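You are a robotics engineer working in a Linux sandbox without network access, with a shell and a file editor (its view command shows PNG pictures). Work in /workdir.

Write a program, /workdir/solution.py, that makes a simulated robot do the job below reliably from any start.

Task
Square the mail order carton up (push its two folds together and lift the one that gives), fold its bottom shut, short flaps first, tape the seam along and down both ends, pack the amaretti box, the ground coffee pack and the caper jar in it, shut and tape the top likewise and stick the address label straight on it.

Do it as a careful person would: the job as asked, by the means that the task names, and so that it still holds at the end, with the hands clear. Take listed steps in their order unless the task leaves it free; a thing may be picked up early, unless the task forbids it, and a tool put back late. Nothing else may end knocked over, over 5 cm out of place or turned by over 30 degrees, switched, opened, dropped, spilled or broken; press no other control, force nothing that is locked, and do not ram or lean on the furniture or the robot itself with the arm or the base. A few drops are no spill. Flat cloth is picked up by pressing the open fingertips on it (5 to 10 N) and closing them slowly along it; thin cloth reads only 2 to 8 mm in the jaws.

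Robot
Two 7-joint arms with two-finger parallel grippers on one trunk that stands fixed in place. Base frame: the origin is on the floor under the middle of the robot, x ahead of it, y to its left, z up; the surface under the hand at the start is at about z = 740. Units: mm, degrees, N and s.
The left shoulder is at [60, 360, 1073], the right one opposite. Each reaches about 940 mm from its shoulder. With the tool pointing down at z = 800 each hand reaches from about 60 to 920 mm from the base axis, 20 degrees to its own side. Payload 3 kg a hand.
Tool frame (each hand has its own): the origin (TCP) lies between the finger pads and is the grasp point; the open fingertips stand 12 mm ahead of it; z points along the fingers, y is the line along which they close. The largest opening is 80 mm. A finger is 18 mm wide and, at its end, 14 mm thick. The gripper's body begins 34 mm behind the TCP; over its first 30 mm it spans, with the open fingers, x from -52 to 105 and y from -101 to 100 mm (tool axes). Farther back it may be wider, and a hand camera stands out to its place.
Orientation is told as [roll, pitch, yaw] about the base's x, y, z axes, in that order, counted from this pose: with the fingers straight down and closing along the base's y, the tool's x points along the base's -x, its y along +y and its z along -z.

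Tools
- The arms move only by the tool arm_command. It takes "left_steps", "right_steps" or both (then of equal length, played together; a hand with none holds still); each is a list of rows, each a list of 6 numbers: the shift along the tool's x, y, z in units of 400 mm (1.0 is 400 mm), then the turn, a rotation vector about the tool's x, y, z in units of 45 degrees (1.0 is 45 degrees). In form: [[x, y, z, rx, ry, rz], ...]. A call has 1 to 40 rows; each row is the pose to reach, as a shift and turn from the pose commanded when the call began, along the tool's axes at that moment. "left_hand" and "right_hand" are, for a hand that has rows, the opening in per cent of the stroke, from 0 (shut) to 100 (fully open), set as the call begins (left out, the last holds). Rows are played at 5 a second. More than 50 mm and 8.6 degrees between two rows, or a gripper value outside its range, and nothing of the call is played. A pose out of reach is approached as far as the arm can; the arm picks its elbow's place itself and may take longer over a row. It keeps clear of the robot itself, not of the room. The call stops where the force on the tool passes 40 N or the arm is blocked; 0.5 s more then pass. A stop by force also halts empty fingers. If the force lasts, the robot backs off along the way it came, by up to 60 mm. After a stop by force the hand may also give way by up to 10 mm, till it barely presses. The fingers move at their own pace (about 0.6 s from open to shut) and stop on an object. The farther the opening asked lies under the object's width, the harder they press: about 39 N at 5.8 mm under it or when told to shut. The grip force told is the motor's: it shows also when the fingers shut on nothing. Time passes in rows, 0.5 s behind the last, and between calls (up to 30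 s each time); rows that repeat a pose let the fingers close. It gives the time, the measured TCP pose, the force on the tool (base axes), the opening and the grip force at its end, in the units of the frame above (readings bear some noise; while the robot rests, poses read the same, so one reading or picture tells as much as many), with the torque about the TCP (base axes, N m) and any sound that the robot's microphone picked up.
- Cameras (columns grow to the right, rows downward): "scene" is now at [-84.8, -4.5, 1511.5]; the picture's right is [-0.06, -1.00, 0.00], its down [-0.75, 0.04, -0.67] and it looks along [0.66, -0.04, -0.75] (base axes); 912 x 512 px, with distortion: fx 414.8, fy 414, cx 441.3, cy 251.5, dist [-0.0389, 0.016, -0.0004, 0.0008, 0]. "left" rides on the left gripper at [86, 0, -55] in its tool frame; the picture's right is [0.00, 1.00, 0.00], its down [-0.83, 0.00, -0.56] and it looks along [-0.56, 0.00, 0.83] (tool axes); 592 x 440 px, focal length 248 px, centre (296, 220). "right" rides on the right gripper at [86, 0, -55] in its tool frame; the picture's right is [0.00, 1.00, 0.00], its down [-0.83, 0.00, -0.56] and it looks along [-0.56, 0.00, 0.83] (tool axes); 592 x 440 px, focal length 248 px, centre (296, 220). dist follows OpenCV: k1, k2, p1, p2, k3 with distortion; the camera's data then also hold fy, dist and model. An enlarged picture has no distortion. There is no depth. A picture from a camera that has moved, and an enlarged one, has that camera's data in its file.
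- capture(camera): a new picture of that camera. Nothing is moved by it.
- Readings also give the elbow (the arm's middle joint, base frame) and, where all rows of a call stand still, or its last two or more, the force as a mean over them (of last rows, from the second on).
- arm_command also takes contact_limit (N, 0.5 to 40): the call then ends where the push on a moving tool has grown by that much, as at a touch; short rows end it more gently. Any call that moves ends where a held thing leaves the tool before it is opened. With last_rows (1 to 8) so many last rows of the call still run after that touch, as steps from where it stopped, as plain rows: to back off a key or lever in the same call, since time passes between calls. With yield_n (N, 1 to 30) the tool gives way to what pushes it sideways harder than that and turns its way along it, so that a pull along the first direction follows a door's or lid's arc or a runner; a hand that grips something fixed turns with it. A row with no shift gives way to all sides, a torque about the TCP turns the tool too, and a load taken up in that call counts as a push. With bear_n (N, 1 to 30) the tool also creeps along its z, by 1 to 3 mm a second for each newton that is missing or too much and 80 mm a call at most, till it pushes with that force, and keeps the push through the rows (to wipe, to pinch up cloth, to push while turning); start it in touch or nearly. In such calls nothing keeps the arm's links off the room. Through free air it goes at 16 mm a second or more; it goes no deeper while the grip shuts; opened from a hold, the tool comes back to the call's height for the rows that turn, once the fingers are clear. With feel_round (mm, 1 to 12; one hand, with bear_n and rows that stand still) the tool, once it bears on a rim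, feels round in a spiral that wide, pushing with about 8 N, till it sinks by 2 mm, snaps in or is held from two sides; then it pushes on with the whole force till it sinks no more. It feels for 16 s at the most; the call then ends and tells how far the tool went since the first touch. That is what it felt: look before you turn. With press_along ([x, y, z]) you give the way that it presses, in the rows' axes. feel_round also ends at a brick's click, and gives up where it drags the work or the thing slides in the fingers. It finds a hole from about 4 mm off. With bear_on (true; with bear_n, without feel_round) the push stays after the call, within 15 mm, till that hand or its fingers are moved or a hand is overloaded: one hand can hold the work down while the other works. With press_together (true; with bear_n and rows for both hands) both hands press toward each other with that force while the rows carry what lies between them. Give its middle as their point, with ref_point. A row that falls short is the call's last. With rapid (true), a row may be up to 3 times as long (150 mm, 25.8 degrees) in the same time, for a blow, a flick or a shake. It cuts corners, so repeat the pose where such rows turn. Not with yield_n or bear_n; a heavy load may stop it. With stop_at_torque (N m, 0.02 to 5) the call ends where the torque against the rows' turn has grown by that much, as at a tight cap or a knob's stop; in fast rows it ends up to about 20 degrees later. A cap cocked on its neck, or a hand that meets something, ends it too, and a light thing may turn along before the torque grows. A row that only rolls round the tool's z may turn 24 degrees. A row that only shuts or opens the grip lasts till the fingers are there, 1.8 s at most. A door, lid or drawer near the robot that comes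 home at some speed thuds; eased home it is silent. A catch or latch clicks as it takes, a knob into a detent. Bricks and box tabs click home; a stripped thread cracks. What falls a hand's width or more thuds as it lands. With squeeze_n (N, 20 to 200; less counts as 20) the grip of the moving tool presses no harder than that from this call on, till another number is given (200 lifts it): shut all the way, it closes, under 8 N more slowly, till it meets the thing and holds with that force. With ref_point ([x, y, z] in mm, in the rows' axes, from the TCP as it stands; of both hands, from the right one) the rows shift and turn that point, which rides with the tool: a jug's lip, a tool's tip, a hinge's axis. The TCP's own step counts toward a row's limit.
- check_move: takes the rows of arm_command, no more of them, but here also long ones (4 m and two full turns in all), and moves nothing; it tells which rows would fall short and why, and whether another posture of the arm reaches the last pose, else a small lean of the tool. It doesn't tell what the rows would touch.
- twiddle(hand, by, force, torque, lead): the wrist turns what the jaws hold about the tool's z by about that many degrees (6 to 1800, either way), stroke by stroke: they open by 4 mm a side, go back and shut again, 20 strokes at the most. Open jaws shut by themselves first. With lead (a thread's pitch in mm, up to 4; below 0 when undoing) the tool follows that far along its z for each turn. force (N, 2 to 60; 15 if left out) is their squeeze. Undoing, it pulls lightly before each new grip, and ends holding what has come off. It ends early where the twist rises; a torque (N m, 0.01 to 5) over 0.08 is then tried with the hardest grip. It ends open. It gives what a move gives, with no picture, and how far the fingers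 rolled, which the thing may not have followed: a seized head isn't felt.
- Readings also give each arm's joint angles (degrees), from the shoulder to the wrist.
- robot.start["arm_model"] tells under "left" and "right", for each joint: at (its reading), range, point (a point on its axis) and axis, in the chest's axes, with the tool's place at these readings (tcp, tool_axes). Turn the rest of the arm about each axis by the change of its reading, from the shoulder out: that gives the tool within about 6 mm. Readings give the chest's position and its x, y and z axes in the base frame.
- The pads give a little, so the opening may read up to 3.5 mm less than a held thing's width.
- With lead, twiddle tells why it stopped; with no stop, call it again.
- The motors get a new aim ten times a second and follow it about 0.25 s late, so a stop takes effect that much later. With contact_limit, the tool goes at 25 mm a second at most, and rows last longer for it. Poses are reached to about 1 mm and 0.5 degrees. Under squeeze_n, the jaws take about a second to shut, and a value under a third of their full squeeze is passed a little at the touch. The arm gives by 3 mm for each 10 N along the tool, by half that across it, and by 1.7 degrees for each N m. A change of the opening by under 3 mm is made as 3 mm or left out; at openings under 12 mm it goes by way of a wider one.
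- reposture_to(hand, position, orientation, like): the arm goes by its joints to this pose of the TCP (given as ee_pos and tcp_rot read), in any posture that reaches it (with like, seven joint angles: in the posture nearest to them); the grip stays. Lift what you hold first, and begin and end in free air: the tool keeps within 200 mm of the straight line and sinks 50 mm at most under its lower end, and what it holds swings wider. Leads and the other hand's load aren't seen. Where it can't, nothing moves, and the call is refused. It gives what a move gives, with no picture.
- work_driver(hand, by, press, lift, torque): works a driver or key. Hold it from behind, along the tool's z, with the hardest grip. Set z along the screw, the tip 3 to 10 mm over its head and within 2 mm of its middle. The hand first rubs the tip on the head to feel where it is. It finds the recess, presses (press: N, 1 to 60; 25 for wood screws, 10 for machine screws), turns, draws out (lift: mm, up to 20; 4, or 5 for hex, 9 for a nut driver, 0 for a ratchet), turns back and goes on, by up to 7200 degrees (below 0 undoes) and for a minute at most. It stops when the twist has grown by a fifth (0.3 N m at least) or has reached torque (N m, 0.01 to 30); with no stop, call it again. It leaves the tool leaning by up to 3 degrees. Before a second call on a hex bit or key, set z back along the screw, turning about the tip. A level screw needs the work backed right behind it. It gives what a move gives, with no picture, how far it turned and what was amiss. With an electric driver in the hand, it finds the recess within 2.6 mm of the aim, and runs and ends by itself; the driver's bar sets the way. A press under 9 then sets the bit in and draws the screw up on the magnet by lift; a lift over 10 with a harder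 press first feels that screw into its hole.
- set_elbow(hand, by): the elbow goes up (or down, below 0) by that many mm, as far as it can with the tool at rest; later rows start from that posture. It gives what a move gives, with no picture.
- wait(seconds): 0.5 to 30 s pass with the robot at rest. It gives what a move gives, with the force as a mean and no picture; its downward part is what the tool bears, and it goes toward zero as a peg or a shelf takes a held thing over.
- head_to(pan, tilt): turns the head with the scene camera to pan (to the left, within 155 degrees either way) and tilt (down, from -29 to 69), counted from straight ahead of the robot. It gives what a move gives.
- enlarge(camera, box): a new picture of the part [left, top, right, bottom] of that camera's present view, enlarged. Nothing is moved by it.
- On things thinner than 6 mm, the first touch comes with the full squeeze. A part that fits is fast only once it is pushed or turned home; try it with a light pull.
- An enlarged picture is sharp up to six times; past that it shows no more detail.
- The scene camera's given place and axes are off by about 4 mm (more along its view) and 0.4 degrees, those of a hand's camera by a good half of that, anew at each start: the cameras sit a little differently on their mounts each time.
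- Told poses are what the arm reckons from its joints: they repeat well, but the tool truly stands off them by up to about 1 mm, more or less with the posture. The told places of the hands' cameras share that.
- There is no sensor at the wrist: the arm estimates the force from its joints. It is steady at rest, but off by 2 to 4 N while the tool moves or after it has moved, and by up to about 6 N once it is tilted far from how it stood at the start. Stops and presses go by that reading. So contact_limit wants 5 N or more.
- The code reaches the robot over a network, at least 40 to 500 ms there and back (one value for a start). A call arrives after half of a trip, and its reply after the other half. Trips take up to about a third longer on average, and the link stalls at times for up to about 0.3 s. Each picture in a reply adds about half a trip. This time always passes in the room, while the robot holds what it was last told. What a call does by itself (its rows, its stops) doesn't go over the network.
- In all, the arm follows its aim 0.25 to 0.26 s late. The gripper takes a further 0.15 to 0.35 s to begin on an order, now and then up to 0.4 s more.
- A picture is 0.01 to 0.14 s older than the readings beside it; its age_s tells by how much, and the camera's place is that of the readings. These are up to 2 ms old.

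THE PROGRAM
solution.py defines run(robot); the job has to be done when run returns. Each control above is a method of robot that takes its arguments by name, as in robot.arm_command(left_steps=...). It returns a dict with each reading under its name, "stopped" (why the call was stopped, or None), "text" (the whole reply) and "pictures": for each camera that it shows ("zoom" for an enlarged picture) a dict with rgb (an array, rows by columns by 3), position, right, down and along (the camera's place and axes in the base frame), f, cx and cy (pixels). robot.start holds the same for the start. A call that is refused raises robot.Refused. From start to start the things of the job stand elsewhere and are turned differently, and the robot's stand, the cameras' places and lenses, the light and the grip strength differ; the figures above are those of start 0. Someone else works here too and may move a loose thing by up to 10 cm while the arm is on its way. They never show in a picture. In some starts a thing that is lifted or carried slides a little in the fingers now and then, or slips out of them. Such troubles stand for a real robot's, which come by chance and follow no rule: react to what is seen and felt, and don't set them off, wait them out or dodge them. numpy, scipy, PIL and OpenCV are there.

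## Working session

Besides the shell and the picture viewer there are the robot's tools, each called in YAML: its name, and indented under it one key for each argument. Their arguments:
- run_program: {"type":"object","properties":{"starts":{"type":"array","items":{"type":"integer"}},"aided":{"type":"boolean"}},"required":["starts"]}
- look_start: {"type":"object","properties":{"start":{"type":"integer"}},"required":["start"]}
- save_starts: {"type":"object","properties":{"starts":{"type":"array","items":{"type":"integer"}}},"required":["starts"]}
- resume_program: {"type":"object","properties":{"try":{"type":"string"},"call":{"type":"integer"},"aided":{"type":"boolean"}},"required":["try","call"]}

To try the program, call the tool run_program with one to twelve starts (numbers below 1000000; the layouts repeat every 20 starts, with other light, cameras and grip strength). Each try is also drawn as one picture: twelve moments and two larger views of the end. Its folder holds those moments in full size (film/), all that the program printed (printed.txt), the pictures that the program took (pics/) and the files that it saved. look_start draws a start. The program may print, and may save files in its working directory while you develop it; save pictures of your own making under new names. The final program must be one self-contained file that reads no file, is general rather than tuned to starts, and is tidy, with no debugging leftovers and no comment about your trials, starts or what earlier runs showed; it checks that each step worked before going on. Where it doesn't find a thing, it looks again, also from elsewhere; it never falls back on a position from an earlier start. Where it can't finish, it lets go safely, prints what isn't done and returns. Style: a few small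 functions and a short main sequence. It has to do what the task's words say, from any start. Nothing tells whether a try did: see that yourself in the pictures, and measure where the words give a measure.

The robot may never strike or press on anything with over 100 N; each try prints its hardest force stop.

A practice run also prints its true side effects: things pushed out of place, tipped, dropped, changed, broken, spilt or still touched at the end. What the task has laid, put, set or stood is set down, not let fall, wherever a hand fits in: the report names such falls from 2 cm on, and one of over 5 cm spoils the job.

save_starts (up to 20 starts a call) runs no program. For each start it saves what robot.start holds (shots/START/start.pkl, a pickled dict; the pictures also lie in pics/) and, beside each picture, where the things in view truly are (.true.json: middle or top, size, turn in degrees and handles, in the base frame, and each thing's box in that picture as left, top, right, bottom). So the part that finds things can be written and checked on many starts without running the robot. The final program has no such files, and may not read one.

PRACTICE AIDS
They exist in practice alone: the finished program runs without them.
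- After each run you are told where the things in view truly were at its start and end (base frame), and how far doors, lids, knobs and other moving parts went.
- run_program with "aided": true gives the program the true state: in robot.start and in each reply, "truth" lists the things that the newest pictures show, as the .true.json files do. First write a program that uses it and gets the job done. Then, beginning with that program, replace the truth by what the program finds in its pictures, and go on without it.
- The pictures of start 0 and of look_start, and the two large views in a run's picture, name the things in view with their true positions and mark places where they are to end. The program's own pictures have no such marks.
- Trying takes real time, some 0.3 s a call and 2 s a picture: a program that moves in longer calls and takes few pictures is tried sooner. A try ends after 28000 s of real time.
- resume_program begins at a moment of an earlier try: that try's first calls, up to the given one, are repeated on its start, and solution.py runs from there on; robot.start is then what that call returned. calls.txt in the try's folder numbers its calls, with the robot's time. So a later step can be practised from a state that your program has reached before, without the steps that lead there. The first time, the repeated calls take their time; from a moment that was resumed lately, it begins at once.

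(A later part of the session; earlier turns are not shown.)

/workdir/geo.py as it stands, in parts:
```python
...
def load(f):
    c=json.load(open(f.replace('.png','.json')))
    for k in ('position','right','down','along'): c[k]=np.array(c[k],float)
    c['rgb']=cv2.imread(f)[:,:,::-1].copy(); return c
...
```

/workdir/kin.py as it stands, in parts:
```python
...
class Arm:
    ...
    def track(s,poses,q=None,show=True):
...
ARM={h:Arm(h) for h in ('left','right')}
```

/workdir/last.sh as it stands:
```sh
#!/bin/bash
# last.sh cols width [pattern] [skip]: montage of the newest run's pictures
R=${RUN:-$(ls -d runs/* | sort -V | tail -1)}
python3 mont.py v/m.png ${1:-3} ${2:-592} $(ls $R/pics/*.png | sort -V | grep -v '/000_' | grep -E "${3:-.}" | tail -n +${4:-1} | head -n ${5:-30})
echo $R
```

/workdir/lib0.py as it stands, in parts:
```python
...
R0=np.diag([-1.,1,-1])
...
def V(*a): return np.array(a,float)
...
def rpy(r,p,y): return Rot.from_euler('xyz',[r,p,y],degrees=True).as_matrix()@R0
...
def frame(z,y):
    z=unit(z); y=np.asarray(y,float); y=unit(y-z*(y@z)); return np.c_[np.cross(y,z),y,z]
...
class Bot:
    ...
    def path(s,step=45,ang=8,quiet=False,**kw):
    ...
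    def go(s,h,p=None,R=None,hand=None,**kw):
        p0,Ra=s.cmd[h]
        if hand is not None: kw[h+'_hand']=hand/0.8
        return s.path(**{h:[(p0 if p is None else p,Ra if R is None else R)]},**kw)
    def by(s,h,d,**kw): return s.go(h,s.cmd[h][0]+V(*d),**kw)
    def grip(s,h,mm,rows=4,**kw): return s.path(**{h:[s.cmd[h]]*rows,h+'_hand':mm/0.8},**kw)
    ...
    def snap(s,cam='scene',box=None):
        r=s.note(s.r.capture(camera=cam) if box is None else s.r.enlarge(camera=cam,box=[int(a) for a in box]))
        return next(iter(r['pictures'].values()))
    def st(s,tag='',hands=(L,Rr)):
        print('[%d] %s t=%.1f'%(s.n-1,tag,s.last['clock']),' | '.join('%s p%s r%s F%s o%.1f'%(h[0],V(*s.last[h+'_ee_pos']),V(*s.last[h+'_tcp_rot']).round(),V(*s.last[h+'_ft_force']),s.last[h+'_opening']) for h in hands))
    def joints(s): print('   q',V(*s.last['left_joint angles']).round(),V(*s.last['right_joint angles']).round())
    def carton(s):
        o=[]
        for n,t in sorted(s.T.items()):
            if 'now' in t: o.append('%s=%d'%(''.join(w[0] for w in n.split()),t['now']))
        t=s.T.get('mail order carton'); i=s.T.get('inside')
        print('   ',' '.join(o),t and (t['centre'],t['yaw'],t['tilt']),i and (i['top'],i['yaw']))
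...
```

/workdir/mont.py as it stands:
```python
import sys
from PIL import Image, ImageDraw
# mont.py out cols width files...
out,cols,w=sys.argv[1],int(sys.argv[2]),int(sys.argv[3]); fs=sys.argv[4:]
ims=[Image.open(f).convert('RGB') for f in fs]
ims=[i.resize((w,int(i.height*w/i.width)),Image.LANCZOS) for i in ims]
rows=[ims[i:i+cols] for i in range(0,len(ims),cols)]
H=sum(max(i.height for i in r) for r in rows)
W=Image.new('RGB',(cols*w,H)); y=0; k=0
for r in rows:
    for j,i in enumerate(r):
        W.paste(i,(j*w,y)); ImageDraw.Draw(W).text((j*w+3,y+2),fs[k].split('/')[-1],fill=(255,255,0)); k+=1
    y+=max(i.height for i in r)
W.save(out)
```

```bash
cd /workdir && ls runs/007_start9 runs/007_start9/pics && cat runs/007_start9/printed.txt | cut -c1-260 | tail -50; cat runs/007_start9/solution.py 2>/dev/null | tail -60
```

```text
runs/007_start9:
calls.txt
film
film.png
pics
printed.txt
solution.py

runs/007_start9/pics:
048_zoom.json
048_zoom.png
050_zoom.json
050_zoom.png
053_zoom.json
053_zoom.png
056_zoom.json
056_zoom.png
[0]  t=36.4 l p[560.8  -5.8 754.8] r[  0. -25. -90.] F[ 0.1 12.2 -0.8] o64.2 | r p[ 560.8 -275.9  902.9] r[ -0. -10.  90.] F[-1.7 -8.8  8.8] o63.9
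[1]  t=37.2 l p[559.9  -8.5 754.8] r[  0. -25. -90.] F[0.3 6.5 1.5] o63.9 | r p[ 560.2 -277.9  903.4] r[ -0. -10.  90.] F[-1.8 -3.3  3.1] o63.9
[2]  t=38.0 l p[559.5 -10.1 755. ] r[  0. -24. -90.] F[1.1 3.4 1.2] o63.9 | r p[ 559.8 -281.5  906.9] r[ -0. -10.  90.] F[-0.5 -0.7  1.7] o63.9
[3]  t=38.9 l p[559.5 -10.2 755.1] r[  0. -24. -90.] F[0.9 3.4 0.7] o63.9 | r p[ 559.4 -285.1  911.1] r[ -0. -10.  90.] F[ 0.3 -0.6  1.5] o63.9
[3]  t=38.9 l p[559.5 -10.2 755.1] r[  0. -24. -90.] F[0.9 3.4 0.7] o63.9 | r p[ 559.4 -285.1  911.1] r[ -0. -10.  90.] F[ 0.3 -0.6  1.5] o63.9
    bbf=0 btf=0 bw=102 fbf=0 ftf=0 lbf=0 ltf=0 lw=77 rbf=0 rtf=0 rw=77 ([559.0, -140.0, 746.0], -90.0, 2) ([510.0, -137.0, 823.0], -90.0)
[5]  t=41.9 l p[559.5 -10.4 754.9] r[  0. -24. -90.] F[1.  1.4 1.3] o63.9 | r p[ 560.3 -364.7  940.6] r[ -0. -10.  90.] F[-1.9  0.   0.9] o63.9
    bbf=0 btf=0 bw=148 fbf=0 ftf=0 lbf=0 ltf=0 lw=31 rbf=0 rtf=0 rw=31 ([558.0, -139.0, 742.0], -90.0, 0) ([509.0, -138.0, 818.0], -90.0)
[7]  t=43.9 l p[559.6   8.3 854.5] r[  0. -24. -90.] F[ 0.5 -0.1  0.5] o63.9 | r p[ 560.5 -364.4  940.3] r[  0. -10.  90.] F[-1.9 -0.3  0.6] o63.9
    bbf=0 btf=0 bw=148 fbf=0 ftf=0 lbf=0 ltf=0 lw=31 rbf=0 rtf=0 rw=31 ([558.0, -139.0, 742.0], -90.0, 0) ([509.0, -138.0, 818.0], -90.0)
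[9]  t=59.7 l p[559.3   8.2 855.5] r[  0. -24. -90.] F[ 0.4 -0.2  0.5] o63.9 | r p[ 560.4 -364.2  940.4] r[  0. -10.  90.] F[-2.  -0.3  0.7] o63.9
    bbf=0 btf=0 bw=148 fbf=0 ftf=0 lbf=0 ltf=0 lw=31 rbf=0 rtf=0 rw=31 ([558.0, -139.0, 742.0], -90.0, 0) ([509.0, -138.0, 818.0], -90.0)
        p0,Ra=s.cmd[h]
        return [list(map(float,np.r_[Ra.T@(p-p0)/400,Rot.from_matrix(Ra.T@R).as_rotvec(degrees=True)/45])) for p,R in poses]
    def path(s,step=45,ang=8,quiet=False,**kw):
        W={h:[s.cmd[h]]+[(V(*p),R) for p,R in kw.pop(h)] for h in (L,Rr) if h in kw}
        P={h:[] for h in W}
        for i in range(1,len(next(iter(W.values())))):
            n=int(max(max(1,np.ceil(np.linalg.norm(w[i][0]-w[i-1][0])/step-1e-6),np.ceil(angle(w[i][1],w[i-1][1])/ang-1e-6)) for w in W.values()))
            for h,w in W.items(): P[h]+=[lerp(w[i-1],w[i],k/n) for k in range(1,n+1)]
        for i in range(0,len(next(iter(P.values()))),40):
            s.last=s.note(s.r.arm_command(**{h+'_steps':s.rows(h,P[h][i:i+40]) for h in P},**kw))
            for h in P:
                s.cmd[h]=P[h][i:i+40][-1]; m=s.pose(h)
                if s.last['stopped'] or np.linalg.norm(m[0]-s.cmd[h][0])>12 or angle(m[1],s.cmd[h][1])>6 or 'bear_n' in kw:
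                    if 'bear_n' not in kw and 'contact_limit' not in kw: print('  resync',h,s.cmd[h][0],m[0],round(angle(m[1],s.cmd[h][1]),1))
                    s.cmd[h]=m
            extra=s.last['text'].split('clock:')[0].strip()
            if s.last['stopped'] or extra: print('  [%d]'%(s.n-1),extra[:400] or s.last['stopped'])
            if s.last['stopped']: break
        return s.last
    def go(s,h,p=None,R=None,hand=None,**kw):
        p0,Ra=s.cmd[h]
        if hand is not None: kw[h+'_hand']=hand/0.8
        return s.path(**{h:[(p0 if p is None else p,Ra if R is None else R)]},**kw)
    def by(s,h,d,**kw): return s.go(h,s.cmd[h][0]+V(*d),**kw)
    def grip(s,h,mm,rows=4,**kw): return s.path(**{h:[s.cmd[h]]*rows,h+'_hand':mm/0.8},**kw)
    def repost(s,h,p,R,like=None):
        o=Rot.from_matrix(R@R0.T).as_euler('xyz',degrees=True)
        kw={} if like is None else {'like':[float(a) for a in like]}
        s.last=s.note(s.r.reposture_to(hand=h,position=[float(a) for a in p],orientation=[float(a) for a in o],**kw)); s.cmd[h]=s.pose(h); return s.last
    def wait(s,t): s.last=s.note(s.r.wait(seconds=t)); return s.last
    def snap(s,cam='scene',box=None):
        r=s.note(s.r.capture(camera=cam) if box is None else s.r.enlarge(camera=cam,box=[int(a) for a in box]))
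        return next(iter(r['pictures'].values()))
    def st(s,tag='',hands=(L,Rr)):
        print('[%d] %s t=%.1f'%(s.n-1,tag,s.last['clock']),' | '.join('%s p%s r%s F%s o%.1f'%(h[0],V(*s.last[h+'_ee_pos']),V(*s.last[h+'_tcp_rot']).round(),V(*s.last[h+'_ft_force']),s.last[h+'_opening']) for h in hands))
    def joints(s): print('   q',V(*s.last['left_joint angles']).round(),V(*s.last['right_joint angles']).round())
    def carton(s):
        o=[]
        for n,t in sorted(s.T.items()):
            if 'now' in t: o.append('%s=%d'%(''.join(w[0] for w in n.split()),t['now']))
        t=s.T.get('mail order carton'); i=s.T.get('inside')
        print('   ',' '.join(o),t and (t['centre'],t['yaw'],t['tilt']),i and (i['top'],i['yaw']))
def proj(c,P):
    d=np.asarray(P,float)-c['position']; z=d@c['along']
    return np.stack([c['cx']+c['f']*(d@c['right'])/z,c['cy']+c['f']*(d@c['down'])/z],-1)
def lookat(cam,target,up=(0,0,1)):
    al=unit(V(*target)-V(*cam)); dn=V(*up); dn=unit(dn-al*(dn@al)); rt=np.cross(dn,al)
    C=np.c_[rt,dn,al]; Ct=np.c_[[0,1,0],[-.827,0,-.562],[-.562,0,.827]]
    R=Rot.from_matrix(C@Ct.T).as_matrix()
    return V(*cam)-R@V(86,0,-55),R
def run(robot):
    b=Bot(robot)
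    def look(): b.st(); b.snap('scene',(280,130,640,400)); b.carton()
    b.st()
    for i in range(3):
        b.by(Rr,(0,-4,4)); b.st()
    look()
    b.by(Rr,(0,-80,30),step=8); look()
    b.by(L,(0,20,100),step=20); look()
    b.wait(15); look()
```

View /workdir/shots/9/pics/000_scene.png

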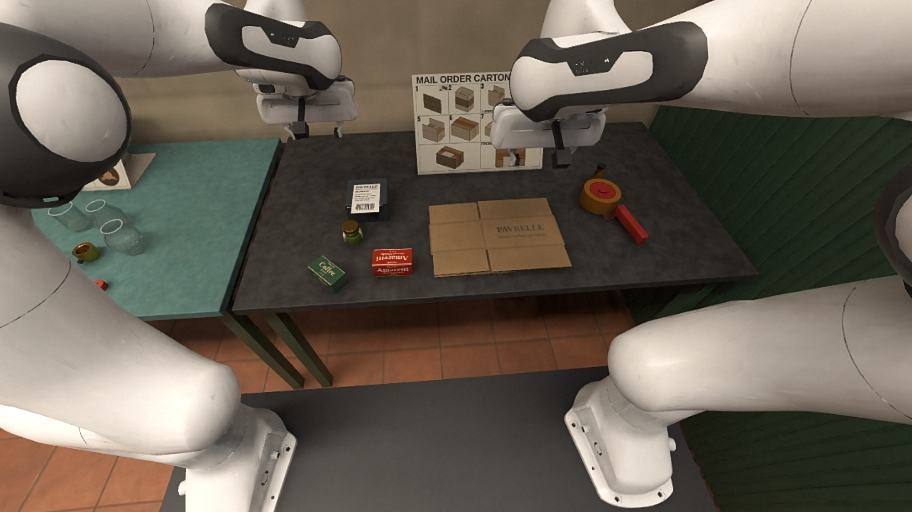

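```bash
cd /workdir && ls runs/013_start9/pics; ls v; python3 -c "
import json
T=json.load(open('runs/013_start9/truth.json'))
for k,t in (T.items() if isinstance(T,dict) else enumerate(T)): print(k,{a:b for a,b in t.items() if a not in('name','box')})
"
```

```text
000_left.json
000_left.png
000_right.json
000_right.png
000_scene.json
000_scene.png
003_scene.json
003_scene.png
005_left.json
005_left.png
006_right.json
006_right.png
009_right.json
009_right.png
011_right.json
011_right.png
all0.png
all10.png
m.png
mail order carton {'centre': [560.0, -135.0, 742.0], 'size': [220.0, 111.0, 4.0], 'yaw': -90.0, 'tilt': 0, 'foot_top_z': [740.0, 743.0]}
amaretti box {'centre': [468.0, 77.0, 765.0], 'size': [100.0, 52.0, 50.0], 'yaw': 88.0, 'tilt': 0, 'foot_top_z': [740.0, 790.0]}
inside {'top': [510.0, -135.0, 818.0], 'size': [208.0, 138.0], 'yaw': -90.0}
ground coffee pack {'centre': [444.0, 243.0, 762.0], 'size': [90.0, 48.0, 45.0], 'yaw': -133.0, 'tilt': 0, 'foot_top_z': [740.0, 785.0]}
caper jar {'centre': [576.0, 191.0, 770.0], 'size': [52.0, 52.0, 60.0], 'yaw': 104.0, 'tilt': 0, 'foot_top_z': [740.0, 800.0]}
address label {'centre': [665.0, 150.0, 815.0], 'size': [76.0, 114.0, 0.0], 'yaw': -90.0, 'tilt': 0, 'foot_top_z': [814.0, 816.0]}
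label feeder {'centre': [691.0, 150.0, 777.0], 'size': [120.0, 118.0, 75.0], 'yaw': -90.0, 'tilt': 0, 'foot_top_z': [740.0, 815.0]}
back bottom flap {'centre': [466.0, -285.0, 751.0], 'handles': [[436.0, -321.0, 751.0]], 'moves': 'turns', 'axis': [0.0, -1.0, 0.0], 'pivot': [504.0, -285.0, 751.0], 'now': 0.0, 'shut_open': [90.0, 0.0]}
back wall {'centre': [560.0, -285.0, 751.0], 'moves': 'turns', 'axis': [-1.0, 0.0, 0.0], 'pivot': [560.0, -395.0, 749.0], 'now': 178.0, 'shut_open': [90.0, 0.0]}
front bottom flap {'centre': [466.0, -135.0, 742.0], 'handles': [[436.0, -99.0, 742.0]], 'moves': 'turns', 'axis': [0.0, 1.0, 0.0], 'pivot': [504.0, -135.0, 742.0], 'now': 0.0, 'shut_open': [90.0, 0.0]}
left bottom flap {'centre': [470.0, -100.0, 748.0], 'handles': [[440.0, -124.0, 749.0]], 'moves': 'turns', 'axis': [0.0, -1.0, 0.03], 'pivot': [508.0, -100.0, 748.0], 'now': 0.0, 'shut_open': [90.0, 0.0]}
left wall {'centre': [560.0, -100.0, 748.0], 'moves': 'turns', 'axis': [-1.0, 0.0, 0.0], 'pivot': [560.0, -175.0, 749.0], 'now': 2.0, 'shut_open': [90.0, 0.0]}
back top flap {'centre': [654.0, -285.0, 751.0], 'handles': [[684.0, -285.0, 751.0]], 'moves': 'turns', 'axis': [0.0, 1.0, 0.0], 'pivot': [616.0, -285.0, 751.0], 'now': 0.0, 'shut_open': [90.0, 0.0]}
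front top flap {'centre': [654.0, -135.0, 742.0], 'handles': [[684.0, -135.0, 742.0]], 'moves': 'turns', 'axis': [0.0, -1.0, 0.0], 'pivot': [616.0, -135.0, 742.0], 'now': 0.0, 'shut_open': [90.0, 0.0]}
left top flap {'centre': [650.0, -100.0, 748.0], 'handles': [[680.0, -100.0, 748.0]], 'moves': 'turns', 'axis': [0.0, 1.0, -0.03], 'pivot': [612.0, -100.0, 748.0], 'now': 0.0, 'shut_open': [90.0, 0.0]}
red tape gun {'centre': [634.0, -566.0, 769.0], 'size': [307.0, 125.0, 58.0], 'yaw': 10.0, 'tilt': 0, 'foot_top_z': [740.0, 798.0], 'handles': [[545.0, -599.0, 769.0]]}
right wall {'centre': [560.0, -320.0, 744.0], 'moves': 'turns', 'axis': [-1.0, 0.0, 0.0], 'pivot': [560.0, -245.0, 743.0], 'now': 2.0, 'shut_open': [90.0, 0.0]}
right top flap {'centre': [650.0, -320.0, 744.0], 'handles': [[680.0, -320.0, 744.0]], 'moves': 'turns', 'axis': [0.0, -1.0, 0.03], 'pivot': [612.0, -320.0, 744.0], 'now': -0.0, 'shut_open': [90.0, 0.0]}
right bottom flap {'centre': [470.0, -320.0, 744.0], 'handles': [[440.0, -296.0, 744.0]], 'moves': 'turns', 'axis': [0.0, 1.0, -0.03], 'pivot': [508.0, -320.0, 744.0], 'now': -0.0, 'shut_open': [90.0, 0.0]}
carton leaflet {'centre': [939.0, -210.0, 873.0], 'size': [420.0, 193.0, 265.0], 'yaw': -90.0, 'tilt': 0, 'foot_top_z': [740.0, 1005.0]}
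```

View /workdir/runs/013_start9/pics/011_right.png

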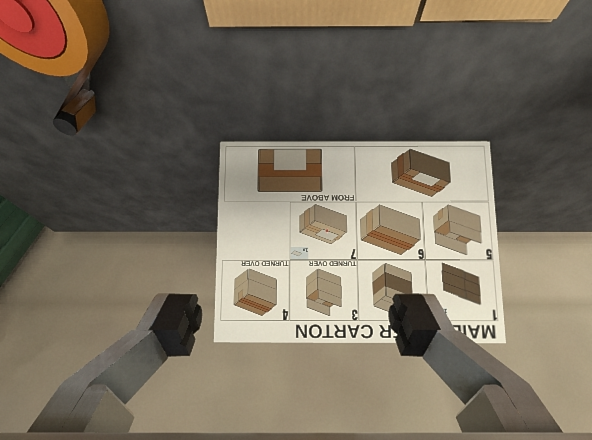

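View /workdir/runs/007_start9/pics/056_zoom.png

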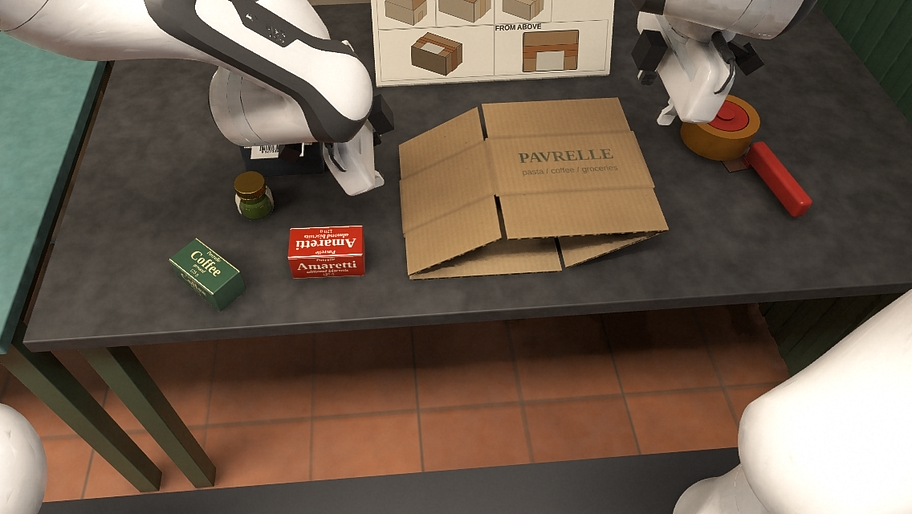

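```bash
cd /workdir && cat > t1.py <<'E'
from lib0 import *
from kin import ARM
print(ARM['left'].rg)
A=ARM['left']
for sgn in (1,-1):
  for pit in (35,):
    print('sgn',sgn)
    z=V(np.cos(np.radians(pit)),0,-np.sin(np.radians(pit)))
    R=frame(z,sgn*Z); Rd=frame(-Z,sgn*X)
    print('tool x',R[:,0])
    q=A.track([((560,8,900),rpy(0,-10,-90 if sgn*1>0 else 90)),((520,-150,1000),Rd),((400,-266,880),R),((447,-266,825),R),((600,-266,1030),Rd),((630,-150,1000),frame(-Z,Y))])
E
python3 t1.py
```

```text
[[-164.  164.]
 [ -99.   99.]
 [-164.  164.]
 [   6.  174.]
 [-164.  164.]
 [ -33.  179.]
 [-209.  119.]]
sgn 1
tool x [-0.  1.  0.]
  p [560.   8. 900.] q [ 11.  23.  24. 118.  -1.  35. -57.] err 0 margin 55 elbow [ 245.  291. 1333.] wrist [ 486.   91. 1095.]
  p [ 520. -150. 1000.] q [ 30.  30.  22.  90. -12.  63. -35.] err 0 margin 61 elbow [ 238.  222. 1309.] wrist [ 470.  -78. 1207.]
  p [ 400. -266.  880.] q [ 71.  40.  -1.  97. -75.  52.  35.] err 0 margin 59 elbow [ 147.  109. 1263.] wrist [ 260. -194. 1040.]
  p [ 447. -266.  825.] q [ 69.  49.  -3.  90. -78.  48.  37.] err 0 margin 50 elbow [ 171.   90. 1219.] wrist [ 308. -196.  987.]
  p [ 600. -266. 1030.] q [ 45.  55.   9.  42.  -7.  82. -38.] err 43 margin 36 elbow [ 266.  135. 1188.] wrist [ 520. -163. 1225.]
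  p [ 630. -150. 1000.] q [ 41.  98.  -3.   7.   4. 133.  44.] err 500 margin 1 elbow [292. 167. 947.] wrist [589. -89. 928.]
sgn -1
tool x [ 0. -1.  0.]
  p [560.   8. 900.] q [ 68.  30. -34. 108.  11.  53. 118.] err 6 margin 1 elbow [ 185.  174. 1311.] wrist [ 484.   16. 1112.]
  p [ 520. -150. 1000.] q [ 90.  42. -56.  88.  36.  70. 118.] err 1 margin 1 elbow [ 127.  114. 1277.] wrist [ 442. -109. 1207.]
  p [ 400. -266.  880.] q [132.  98. -86.  98.  67.  44. 118.] err 94 margin 1 elbow [ -87.   73. 1023.] wrist [ 190. -204.  994.]
  p [ 447. -266.  825.] q [124.  98. -82.  92.  67.  38. 118.] err 118 margin 1 elbow [ -47.   57. 1018.] wrist [ 235. -210.  956.]
  p [ 600. -266. 1030.] q [ 72.  70. -73.  39.  65.  95. 115.] err 73 margin 1 elbow [ 231.   95. 1156.] wrist [ 501. -182. 1225.]
  p [ 630. -150. 1000.] q [ 50.  47. -13.  60.  10.  75.  38.] err 49 margin 5 elbow [ 259.  155. 1231.] wrist [ 560.  -96. 1207.]
```

```bash
cd /workdir && cat lib0.py - > solution.py <<'E'
def run(robot):
    b=Bot(robot)
    def look(tag=''): b.st(tag); b.snap('scene',(250,40,680,400)); b.carton()
    b.path(left=[((560,8,950),b.cmd[L][1])],right=[((560,-400,1000),b.cmd[Rr][1])])
    b.go(Rr,(450,-560,1100),R0)
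    z=V(np.cos(np.radians(35)),0,-np.sin(np.radians(35))); R=frame(z,Z); Rd=frame(-Z,X)
    b.path(left=[((520,-150,1000),Rd),((390,-266,880),R)],left_hand=60)
    look()
    b.go(L,(402,-266,835),R,step=20); b.go(L,(444,-266,826),R,step=10); look()
    b.grip(L,0,6); look('shut')
    b.go(L,(450,-266,900),frame(V(np.cos(np.radians(45)),0,-np.sin(np.radians(45))),Z),step=15); look()
    b.go(L,(560,-200,1010),Rd,step=15,ang=4); look()
    b.go(L,(640,-100,1005),R0,step=15,ang=5); look()
    b.go(L,(640,-100,988),R0,step=5); look()
    b.grip(L,50); look()
    b.by(L,(0,0,60),step=15); b.go(L,(450,300,1100)); look()
E
```

```text
(no output)
```

resume_program:
  try: "007_start9"
  call: 45
  aided: true

```text
start 9: the program ran to its end; ended at 91 s after 22 calls; force stops 0; side effects: none; picture: runs/014_start9/film.png
truly, at the start (base frame, mm): mail order carton middle [560.0, -135.0, 742.0], turned -90.0 degrees; amaretti box middle [468.0, 77.0, 765.0], turned 88.0 degrees; mail order carton inside top [510.0, -135.0, 818.0], turned -90.0 degrees; ground coffee pack middle [444.0, 243.0, 762.0], turned -133.0 degrees; caper jar middle [576.0, 191.0, 770.0], turned 104.0 degrees; address label middle [665.0, 150.0, 815.0], turned -90.0 degrees; label feeder middle [691.0, 150.0, 777.0], turned -90.0 degrees; mail order carton back bottom flap middle [466.0, -285.0, 751.0], turned to 0.0 degrees (shut 90.0, open 0.0); mail order carton back wall middle [560.0, -285.0, 751.0], turned to 178.0 degrees (shut 90.0, open 0.0); mail order carton front bottom flap middle [466.0, -135.0, 742.0], turned to 0.0 degrees (shut 90.0, open 0.0); mail order carton left bottom flap middle [470.0, -100.0, 748.0], turned to 0.0 degrees (shut 90.0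, open 0.0); mail order carton left wall middle [560.0, -100.0, 748.0], turned to 2.0 degrees (shut 90.0, open 0.0); mail order carton back top flap middle [654.0, -285.0, 751.0], turned to 0.0 degrees (shut 90.0, open 0.0); mail order carton front top flap middle [654.0, -135.0, 742.0], turned to 0.0 degrees (shut 90.0, open 0.0); mail order carton left top flap middle [650.0, -100.0, 748.0], turned to 0.0 degrees (shut 90.0, open 0.0)
truly, at the end (base frame, mm): mail order carton middle [502.0, -155.0, 871.0], turned -1.0 degrees; amaretti box middle [432.0, 82.0, 765.0], turned 57.0 degrees; mail order carton inside top [503.0, -78.0, 921.0], turned -1.0 degrees; ground coffee pack middle [444.0, 243.0, 762.0], turned -133.0 degrees; caper jar middle [576.0, 191.0, 770.0], turned 104.0 degrees; address label middle [665.0, 150.0, 815.0], turned -90.0 degrees; red tape gun middle [634.0, -566.0, 769.0], turned 10.0 degrees; label feeder middle [691.0, 150.0, 777.0], turned -90.0 degrees; mail order carton front bottom flap middle [502.0, -155.0, 965.0], turned to 0.2 degrees (shut 90.0, open 0.0); mail order carton left bottom flap middle [461.0, -121.0, 961.0], turned to -0.0 degrees (shut 90.0, open 0.0)
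truly, parts that move: mail order carton back bottom flap turns from 90 (shut) to 0 (open) degrees: 0 at the start, -14.4 to 0 on the way, -1.2 at the end; mail order carton back wall turns from 90 (shut) to 0 (open) degrees: 178 at the start, 148.9 to 178 on the way, 156.4 at the end; mail order carton front bottom flap turns from 90 (shut) to 0 (open) degrees: 0 at the start, 0 to 0.2 on the way, 0.2 at the end; mail order carton left bottom flap turns from 90 (shut) to 0 (open) degrees: 0 at the start, 0 to 0 on the way, -0 at the end; mail order carton left wall turns from 90 (shut) to 0 (open) degrees: 2 at the start, 2 to 31.1 on the way, 23.6 at the end; mail order carton back top flap turns from 90 (shut) to 0 (open) degrees: 0 at the start, -0.8 to 0 on the way, -0.7 at the end; mail order carton front top flap turns from 90 (shut) to 0 (open) degrees: 0 at the start, 0 to 2.3 on the way, 1.4 at the end; mail order carton left top flap turns from 90 (shut) to 0 (open) degrees: 0 at the start, 0 to 0 on the way, 0 at the end
9 -266.4  881. ] r[ 56.  -0. -90.] F[ 0.   0.2 -0.6] o48.0 | r p[ 450.  -560.7 1100. ] r[0. 0. 0.] F[-1.8  1.5  0.1] o63.9
    bbf=0 btf=0 bw=148 fbf=0 ftf=0 lbf=0 ltf=0 lw=31 rbf=0 rtf=0 rw=31 ([558.0, -139.0, 742.0], -90.0, 0) ([509.0, -138.0, 818.0], -90.0)
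[6]  t=70.0 l p[ 444.8 -266.6  826. ] r[ 55.  -0. -90.] F[-0.5  1.2  0.6] o48.0 | r p[ 449.7 -560.4 1099.7] r[0. 0. 0.] F[-2.1  1.7 -0.3] o63.9
    bbf=0 btf=0 bw=148 fbf=0 ftf=0 lbf=0 ltf=0 lw=31 rbf=0 rtf=0 rw=31 ([558.0, -139.0, 742.0], -90.0, 0) ([509.0, -138.0, 818.0], -90.0)
[8] shut t=72.6 l p[ 444.9 -266.4  826.4] r[ 56.   0. -90.] F[0.1 0.5 0.6] o4.2 | r p[ 449.7 -560.4 1099.7] r[0. 0. 0.] F[-2.2  1.7 -0.3] o63.9
    bbf=-14 btf=0 bw=178 fbf=0 ftf=2 lbf=0 ltf=0 lw=2 rbf=0 rtf=1 rw=2 ([549.0, -117.0, 774.0], -91.0, 15) ([521.0, -117.0, 861.0], -91.0)
[10]  t=74.4 l p[ 450.3 -266.6  900.6] r[ 45.   0. -90.] F[ 0.1 -0.6  0.5] o3.3 | r p[ 449.7 -560.5 1099.6] r[0. 0. 0.] F[-1.8  1.1 -0.1] o63.9
    bbf=-8 btf=0 bw=176 fbf=0 ftf=2 lbf=0 ltf=0 lw=4 rbf=0 rtf=1 rw=4 ([530.0, -117.0, 816.0], -90.0, 36) ([535.0, -117.0, 907.0], -90.0)
[12]  t=77.6 l p[ 560.  -200.3 1010.3] r[  0.  -0. -90.] F[-0.9  1.3 -1. ] o3.3 | r p[ 449.5 -560.3 1099.8] r[-0.  0.  0.] F[-1.8  1.  -0.2] o63.9
    bbf=-1 btf=0 bw=156 fbf=0 ftf=1 lbf=0 ltf=0 lw=24 rbf=0 rtf=1 rw=24 ([499.0, -63.0, 892.0], -90.0, 88) ([573.0, -63.0, 945.0], -90.0)
[14]  t=82.0 l p[ 641. -100. 1005.] r[ 0. -0.  0.] F[-1.3 -0.6 -0.4] o3.3 | r p[ 449.6 -560.3 1099.7] r[0. 0. 0.] F[ 0.1  1.4 -0.6] o63.9
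    bbf=-2 btf=0 bw=156 fbf=0 ftf=1 lbf=0 ltf=0 lw=23 rbf=0 rtf=1 rw=23 ([504.0, -162.0, 887.0], 0.0, 87) ([503.0, -88.0, 940.0], 0.0)
[16]  t=83.6 l p[ 640.8 -100.   988.5] r[ 0.  0. -0.] F[-0.9  1.2  0.2] o3.3 | r p[ 449.7 -560.3 1099.7] r[0. 0. 0.] F[ 0.2  1.3 -0.7] o63.9
    bbf=-1 btf=0 bw=156 fbf=0 ftf=1 lbf=0 ltf=0 lw=23 rbf=0 rtf=1 rw=23 ([502.0, -161.0, 871.0], 0.0, 88) ([502.0, -87.0, 924.0], 0.0)
[18]  t=85.9 l p[ 640.7 -100.1  988.4] r[ 0.  0. -0.] F[-0.1  1.6  0.9] o49.5 | r p[ 449.7 -560.4 1099.7] r[0. 0. 0.] F[ 0.2  1.3 -0.7] o63.9
    bbf=-1 btf=0 bw=156 fbf=0 ftf=1 lbf=0 ltf=0 lw=23 rbf=0 rtf=1 rw=23 ([502.0, -157.0, 871.0], -1.0, 89) ([503.0, -81.0, 922.0], -1.0)
[21]  t=90.9 l p[ 450.8  299.6 1099.1] r[ 0.  0. -0.] F[-1.5  1.   0.2] o49.5 | r p[ 450.1 -560.4 1100. ] r[0. 0. 0.] F[-0.5  1.3  0.3] o63.9
    bbf=-1 btf=0 bw=156 fbf=0 ftf=1 lbf=0 ltf=0 lw=23 rbf=0 rtf=1 rw=23 ([502.0, -155.0, 871.0], -1.0, 90) ([503.0, -78.0, 921.0], -1.0)
```

```bash
cd /workdir && ./last.sh 3 560
```

```text
runs/014_start9
```

View /workdir/v/m.png

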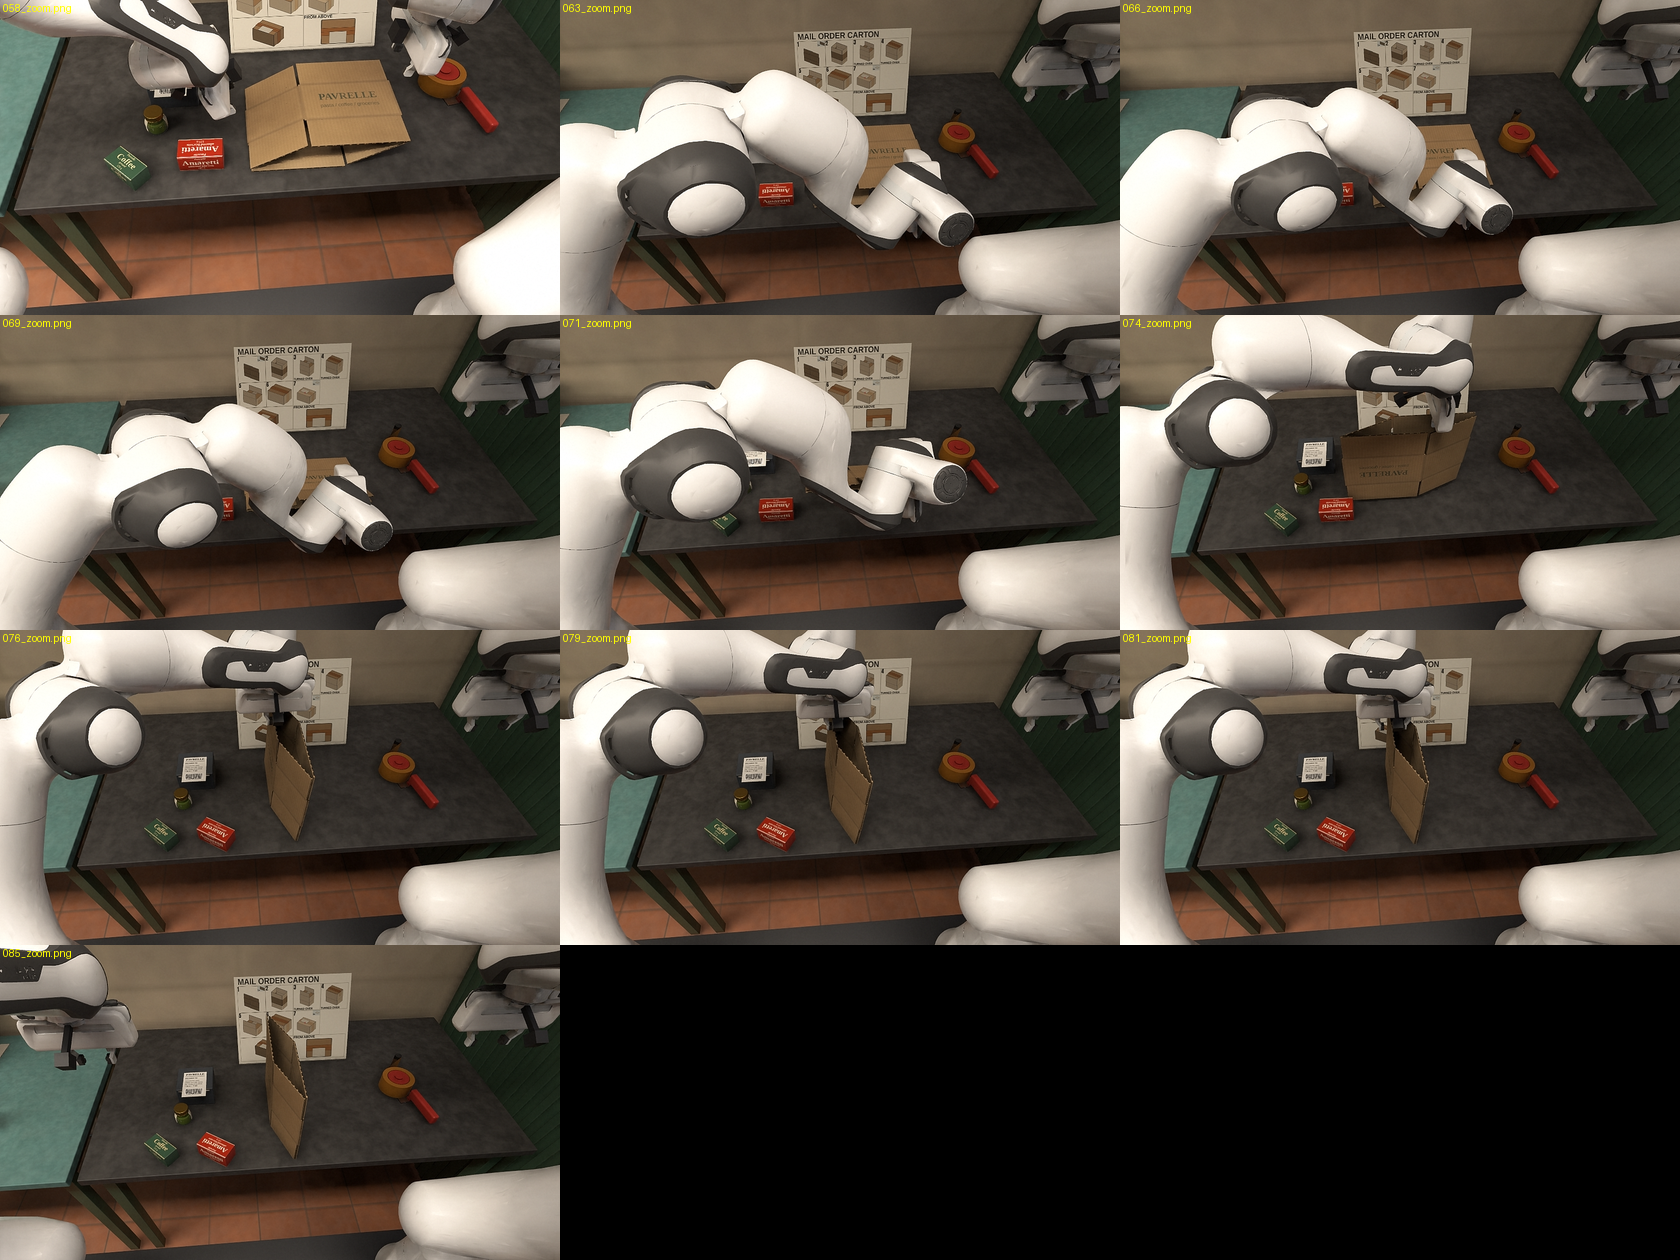

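```bash
cd /workdir && tail -3 runs/014_start9/calls.txt; cat lib0.py - > solution.py <<'E'
def yawR(a): return rpy(0,0,a)
def run(robot):
    b=Bot(robot)
    def look(tag=''): b.st(tag); b.snap('scene',(250,40,680,400)); b.carton()
    pl=V(680,-126,985); pr=V(461,-122,985)
    b.path(left=[((600,100,1080),yawR(-80)),(pl+(0,0,70),yawR(-157))],right=[((450,-350,1080),yawR(10)),(pr+(0,0,70),yawR(23))],left_hand=40,right_hand=40)
    b.path(left=[(pl,yawR(-157))],right=[(pr,yawR(23))],step=15); look(); b.joints()
    b.path(left=[b.cmd[L]]*6,right=[b.cmd[Rr]]*6,left_hand=0,right_hand=0)
    up=V(30,0,12)
    pl=pl+up; pr=pr+up
    def th(t): b.path(left=[(pl,yawR(t-180))],right=[(pr,yawR(t))],ang=5,step=10)
    th(23); look()
    for t in (60,90,120,150,165,130,100,90): th(t); look(str(t)); print(V(*b.last['left_ft_torque'])*100,V(*b.last['right_ft_torque'])*100)
    pl=pl-(0,0,10); pr=pr-(0,0,10); th(90)
    b.path(left=[b.cmd[L]]*6,right=[b.cmd[Rr]]*6,left_hand=70,right_hand=70); look('open')
    b.path(left=[(pl+(0,0,70),yawR(-90)),((500,300,1100),yawR(-60))],right=[(pr+(0,0,70),yawR(90)),((450,-450,1100),yawR(60))],step=30); look('end')
E
```

```text
65 87.5 s arm_command
66 90.9 s arm_command
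67 91.0 s enlarge
```

resume_program:
  try: "014_start9"
  call: 67
  aided: true

```text
start 9: the program ran to its end; ended at 120 s after 27 calls; force stops 1, the hardest at 47 N; side effects: none; picture: runs/015_start9/film.png
truly, at the start (base frame, mm): mail order carton middle [560.0, -135.0, 742.0], turned -90.0 degrees; amaretti box middle [468.0, 77.0, 765.0], turned 88.0 degrees; mail order carton inside top [510.0, -135.0, 818.0], turned -90.0 degrees; ground coffee pack middle [444.0, 243.0, 762.0], turned -133.0 degrees; caper jar middle [576.0, 191.0, 770.0], turned 104.0 degrees; address label middle [665.0, 150.0, 815.0], turned -90.0 degrees; label feeder middle [691.0, 150.0, 777.0], turned -90.0 degrees; mail order carton back bottom flap middle [466.0, -285.0, 751.0], turned to 0.0 degrees (shut 90.0, open 0.0); mail order carton back wall middle [560.0, -285.0, 751.0], turned to 178.0 degrees (shut 90.0, open 0.0); mail order carton front bottom flap middle [466.0, -135.0, 742.0], turned to 0.0 degrees (shut 90.0, open 0.0); mail order carton left bottom flap middle [470.0, -100.0, 748.0], turned to 0.0 degrees (shut 90.0, open 0.0); mail order carton left wall middle [560.0, -100.0, 748.0], turned to 2.0 degrees (shut 90.0, open 0.0); mail order carton back top flap middle [654.0, -285.0, 751.0], turned to 0.0 degrees (shut 90.0, open 0.0); mail order carton front top flap middle [654.0, -135.0, 742.0], turned to 0.0 degrees (shut 90.0, open 0.0); mail order carton left top flap middle [650.0, -100.0, 748.0], turned to 0.0 degrees (shut 90.0, open 0.0)
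truly, at the end (base frame, mm): mail order carton middle [516.0, -161.0, 871.0], turned 8.0 degrees; amaretti box middle [432.0, 82.0, 765.0], turned 57.0 degrees; mail order carton inside top [505.0, -85.0, 921.0], turned 8.0 degrees; ground coffee pack middle [444.0, 243.0, 762.0], turned -133.0 degrees; caper jar middle [576.0, 191.0, 770.0], turned 104.0 degrees; address label middle [665.0, 150.0, 815.0], turned -90.0 degrees; mail order carton right bottom flap middle [691.0, -109.0, 961.0], turned to 0.2 degrees (shut 90.0, open 0.0); mail order carton left bottom flap middle [471.0, -135.0, 961.0], turned to -1.4 degrees (shut 90.0, open 0.0); mail order carton back bottom flap middle [647.0, -84.0, 965.0], turned to -0.2 degrees (shut 90.0, open 0.0); mail order carton front bottom flap middle [516.0, -160.0, 965.0], turned to 1.4 degrees (shut 90.0, open 0.0); mail order carton right wall middle [691.0, -109.0, 871.0], turned to 20.8 degrees (shut 90.0, open 0.0); mail order carton left wall middle [471.0, -136.0, 871.0], turned to 20.8 degrees (shut 90.0, open 0.0); mail order carton back wall middle [647.0, -84.0, 871.0], turned to 159.2 degrees (shut 90.0, open 0.0); mail order carton right top flap middle [691.0, -109.0, 782.0], turned to -0.0 degrees (shut 90.0, open 0.0); mail order carton left top flap middle [471.0, -135.0, 782.0], turned to -1.4 degrees (shut 90.0, open 0.0); mail order carton back top flap middle [647.0, -85.0, 778.0], turned to 1.1 degrees (shut 90.0, open 0.0)
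truly, parts that move: mail order carton back bottom flap turns from 90 (shut) to 0 (open) degrees: 0 at the start, -14.4 to 0.8 on the way, -0.2 at the end; mail order carton back wall turns from 90 (shut) to 0 (open) degrees: 178 at the start, 148.9 to 178 on the way, 159.2 at the end; mail order carton front bottom flap turns from 90 (shut) to 0 (open) degrees: 0 at the start, 0 to 3.7 on the way, 1.4 at the end; mail order carton left bottom flap turns from 90 (shut) to 0 (open) degrees: 0 at the start, -1.9 to 0 on the way, -1.4 at the end; mail order carton left wall turns from 90 (shut) to 0 (open) degrees: 2 at the start, 2 to 31.1 on the way, 20.8 at the end; mail order carton back top flap turns from 90 (shut) to 0 (open) degrees: 0 at the start, -0.9 to 1.1 on the way, 1.1 at the end; mail order carton front top flap turns from 90 (shut) to 0 (open) degrees: 0 at the start, -2.5 to 2.3 on the way, -2.5 at the end; mail order carton left top flap turns from 90 (shut) to 0 (open) degrees: 0 at the start, -1.4 to 0 on the way, -1.4 at the end
0.] F[-1.4  0.6 -0.1] o0.0 | r p[ 467.7 -121.2 1015.9] r[-1. -1. 29.] F[-2.3  1.1  1.2] o0.0
    bbf=0 btf=1 bw=160 fbf=1 ftf=-2 lbf=-1 ltf=-1 lw=19 rbf=0 rtf=0 rw=19 ([506.0, -151.0, 871.0], 0.0, 90) ([507.0, -74.0, 921.0], 0.0)
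[ 13. -37.  12.] [-20. -21. -19.]
  resync left [ 710. -126.  997.] [ 686.  -124.2 1013. ] 70.0
  resync right [ 491. -122.  997.] [ 467.7 -121.2 1015.9] 70.9
  [19] stopped in row 1 (left hand): the arm was blocked (arm near the other arm); the commanded pose is now the measured one
[19] 100 t=114.5 l p[ 686.  -124.2 1013. ] r[   0.    0. -150.] F[-1.2  0.6  0. ] o0.0 | r p[ 467.7 -121.2 1015.9] r[-1. -1. 29.] F[-2.4  1.1  1.2] o0.0
    bbf=0 btf=1 bw=160 fbf=1 ftf=-2 lbf=-1 ltf=-1 lw=19 rbf=0 rtf=0 rw=19 ([506.0, -151.0, 871.0], 0.0, 90) ([507.0, -74.0, 921.0], 0.0)
[ 13. -36.  13.] [-19. -21. -20.]
  resync left [ 710. -126.  997.] [ 686.  -124.2 1013. ] 60.0
  resync right [ 491. -122.  997.] [ 467.7 -121.2 1015.9] 60.9
  [21] stopped in row 1 (left hand): the arm was blocked (arm near the other arm); the commanded pose is now the measured one
[21] 90 t=115.4 l p[ 686.  -124.2 1013. ] r[   0.    0. -150.] F[-1.1  0.6 -0.2] o0.0 | r p[ 467.7 -121.2 1015.9] r[-1. -1. 29.] F[-2.4  1.1  1.2] o0.0
    bbf=0 btf=1 bw=160 fbf=1 ftf=-2 lbf=-1 ltf=-1 lw=19 rbf=0 rtf=0 rw=19 ([506.0, -151.0, 871.0], 0.0, 90) ([507.0, -74.0, 921.0], 0.0)
[ 14. -35.  12.] [-19. -21. -20.]
  resync left [ 710. -126.  987.] [ 686.  -124.2 1013. ] 60.0
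  resync right [ 491. -122.  987.] [ 467.7 -121.2 1015.9] 60.9
  [23] stopped in row 1 (left hand): the arm was blocked (arm near the other arm); the commanded pose is now the measured one
[24] open t=118.7 l p[ 686.  -124.2 1013. ] r[   0.    0. -150.] F[-1.3  0.6 -0.1] o55.8 | r p[ 467.7 -121.2 1015.9] r[-1. -1. 29.] F[-2.4  1.1  1.1] o55.5
    bbf=0 btf=1 bw=159 fbf=1 ftf=-2 lbf=-1 ltf=-1 lw=20 rbf=0 rtf=0 rw=20 ([516.0, -161.0, 871.0], 8.0, 90) ([505.0, -85.0, 921.0], 8.0)
  resync left [ 500.  300. 1100.] [ 686.  -124.2 1013. ] 90.0
  resync right [ 450. -450. 1100.] [ 467.7 -121.2 1015.9] 30.9
  [26] stopped in row 1 (left hand): the arm was blocked (arm near the other arm); the commanded pose is now the measured one
[26] end t=119.5 l p[ 686.  -124.2 1013. ] r[   0.    0. -150.] F[-1.3  0.7  0. ] o55.8 | r p[ 467.7 -121.2 1015.9] r[-1. -1. 29.] F[-2.4  1.1  1.2] o55.5
    bbf=0 btf=1 bw=159 fbf=1 ftf=-2 lbf=-1 ltf=-1 lw=20 rbf=0 rtf=0 rw=20 ([516.0, -161.0, 871.0], 8.0, 90) ([505.0, -85.0, 921.0], 8.0)
```

```bash
cd /workdir && ./last.sh 4 450 . 2; cat runs/015*/printed.txt | cut -c1-200 | head -20
```

```text
runs/015_start9
  resync left [ 680. -126. 1055.] [ 677.  -114.6 1058.2] 4.0
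  resync right [ 461. -122. 1055.] [ 459.8 -140.2 1056.6] 1.2
  resync left [ 680. -126.  985.] [ 679.9 -121.8 1014.4] 1.6
  resync right [ 461. -122.  985.] [ 462.  -122.1 1014.3] 2.1
  [2] stopped in row 5 (right hand): the force on the tool passed its limit at 47 N (the readings are from after the stop); the commanded pose is now the measured one
[2]  t=98.3 l p[ 679.9 -121.8 1014.4] r[  -1.    1. -156.] F[1.7 1.2 7.3] o32.4 | r p[ 462.  -122.1 1014.3] r[-2. -0. 22.] F[-3.6 -1.4  4.6] o32.1
    bbf=0 bw=156 fbf=2 ftf=0 lbf=-1 ltf=-1 lw=23 rbf=0 rtf=0 rw=23 ([503.0, -153.0, 871.0], -1.0, 90) ([504.0, -76.0, 921.0], -1.0)
   q [  21.   62.   45.   40.  -39.   88. -108.] [ 14. -10.  17. 139.   1.  51.   8.]
  resync left [ 710. -126.  997.] [ 684.8 -124.7 1014.4] 0.9
  resync right [ 491. -122.  997.] [ 466.2 -121.  1014.5] 1.7
[5]  t=102.5 l p[ 684.8 -124.7 1014.4] r[   0.    0. -156.] F[-10.2   0.3   9.9] o0.0 | r p[ 466.2 -121.  1014.5] r[-1. -1. 23.] F[ 2.1  0.5 12.1] o0.0
    bbf=0 btf=0 bw=168 fbf=0 ftf=-2 lbf=-1 ltf=-1 lw=11 rbf=0 rtf=0 rw=11 ([501.0, -136.0, 871.0], -2.0, 90) ([503.0, -59.0, 921.0], -2.0)
  resync left [ 710. -126.  997.] [ 686.1 -123.7 1013.4] 36.2
  resync right [ 491. -122.  997.] [ 466.9 -120.8 1015.1] 37.0
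  [7] stopped in row 1 (left hand): the arm was blocked (forearm on the other arm); the commanded pose is now the measured one
[7] 60 t=104.4 l p[ 686.1 -123.7 1013.4] r[   0.    0. -156.] F[0.1 0.9 1.4] o0.0 | r p[ 466.9 -120.8 1015.1] r[-1. -1. 23.] F[0.  0.2 3.8] o0.0
    bbf=0 btf=0 bw=165 fbf=0 ftf=-2 lbf=-1 ltf=-1 lw=14 rbf=0 rtf=0 rw=14 ([502.0, -139.0, 872.0], -3.0, 91) ([505.0, -61.0, 920.0], -3.0)
[ 11. -19.  29.] [-11.  -5. -21.]
  resync left [ 710. -126.  997.] [ 685.5 -124.7 1014. ] 66.2
  resync right [ 491. -122.  997.] [ 466.6 -120.8 1015.4] 67.0
```

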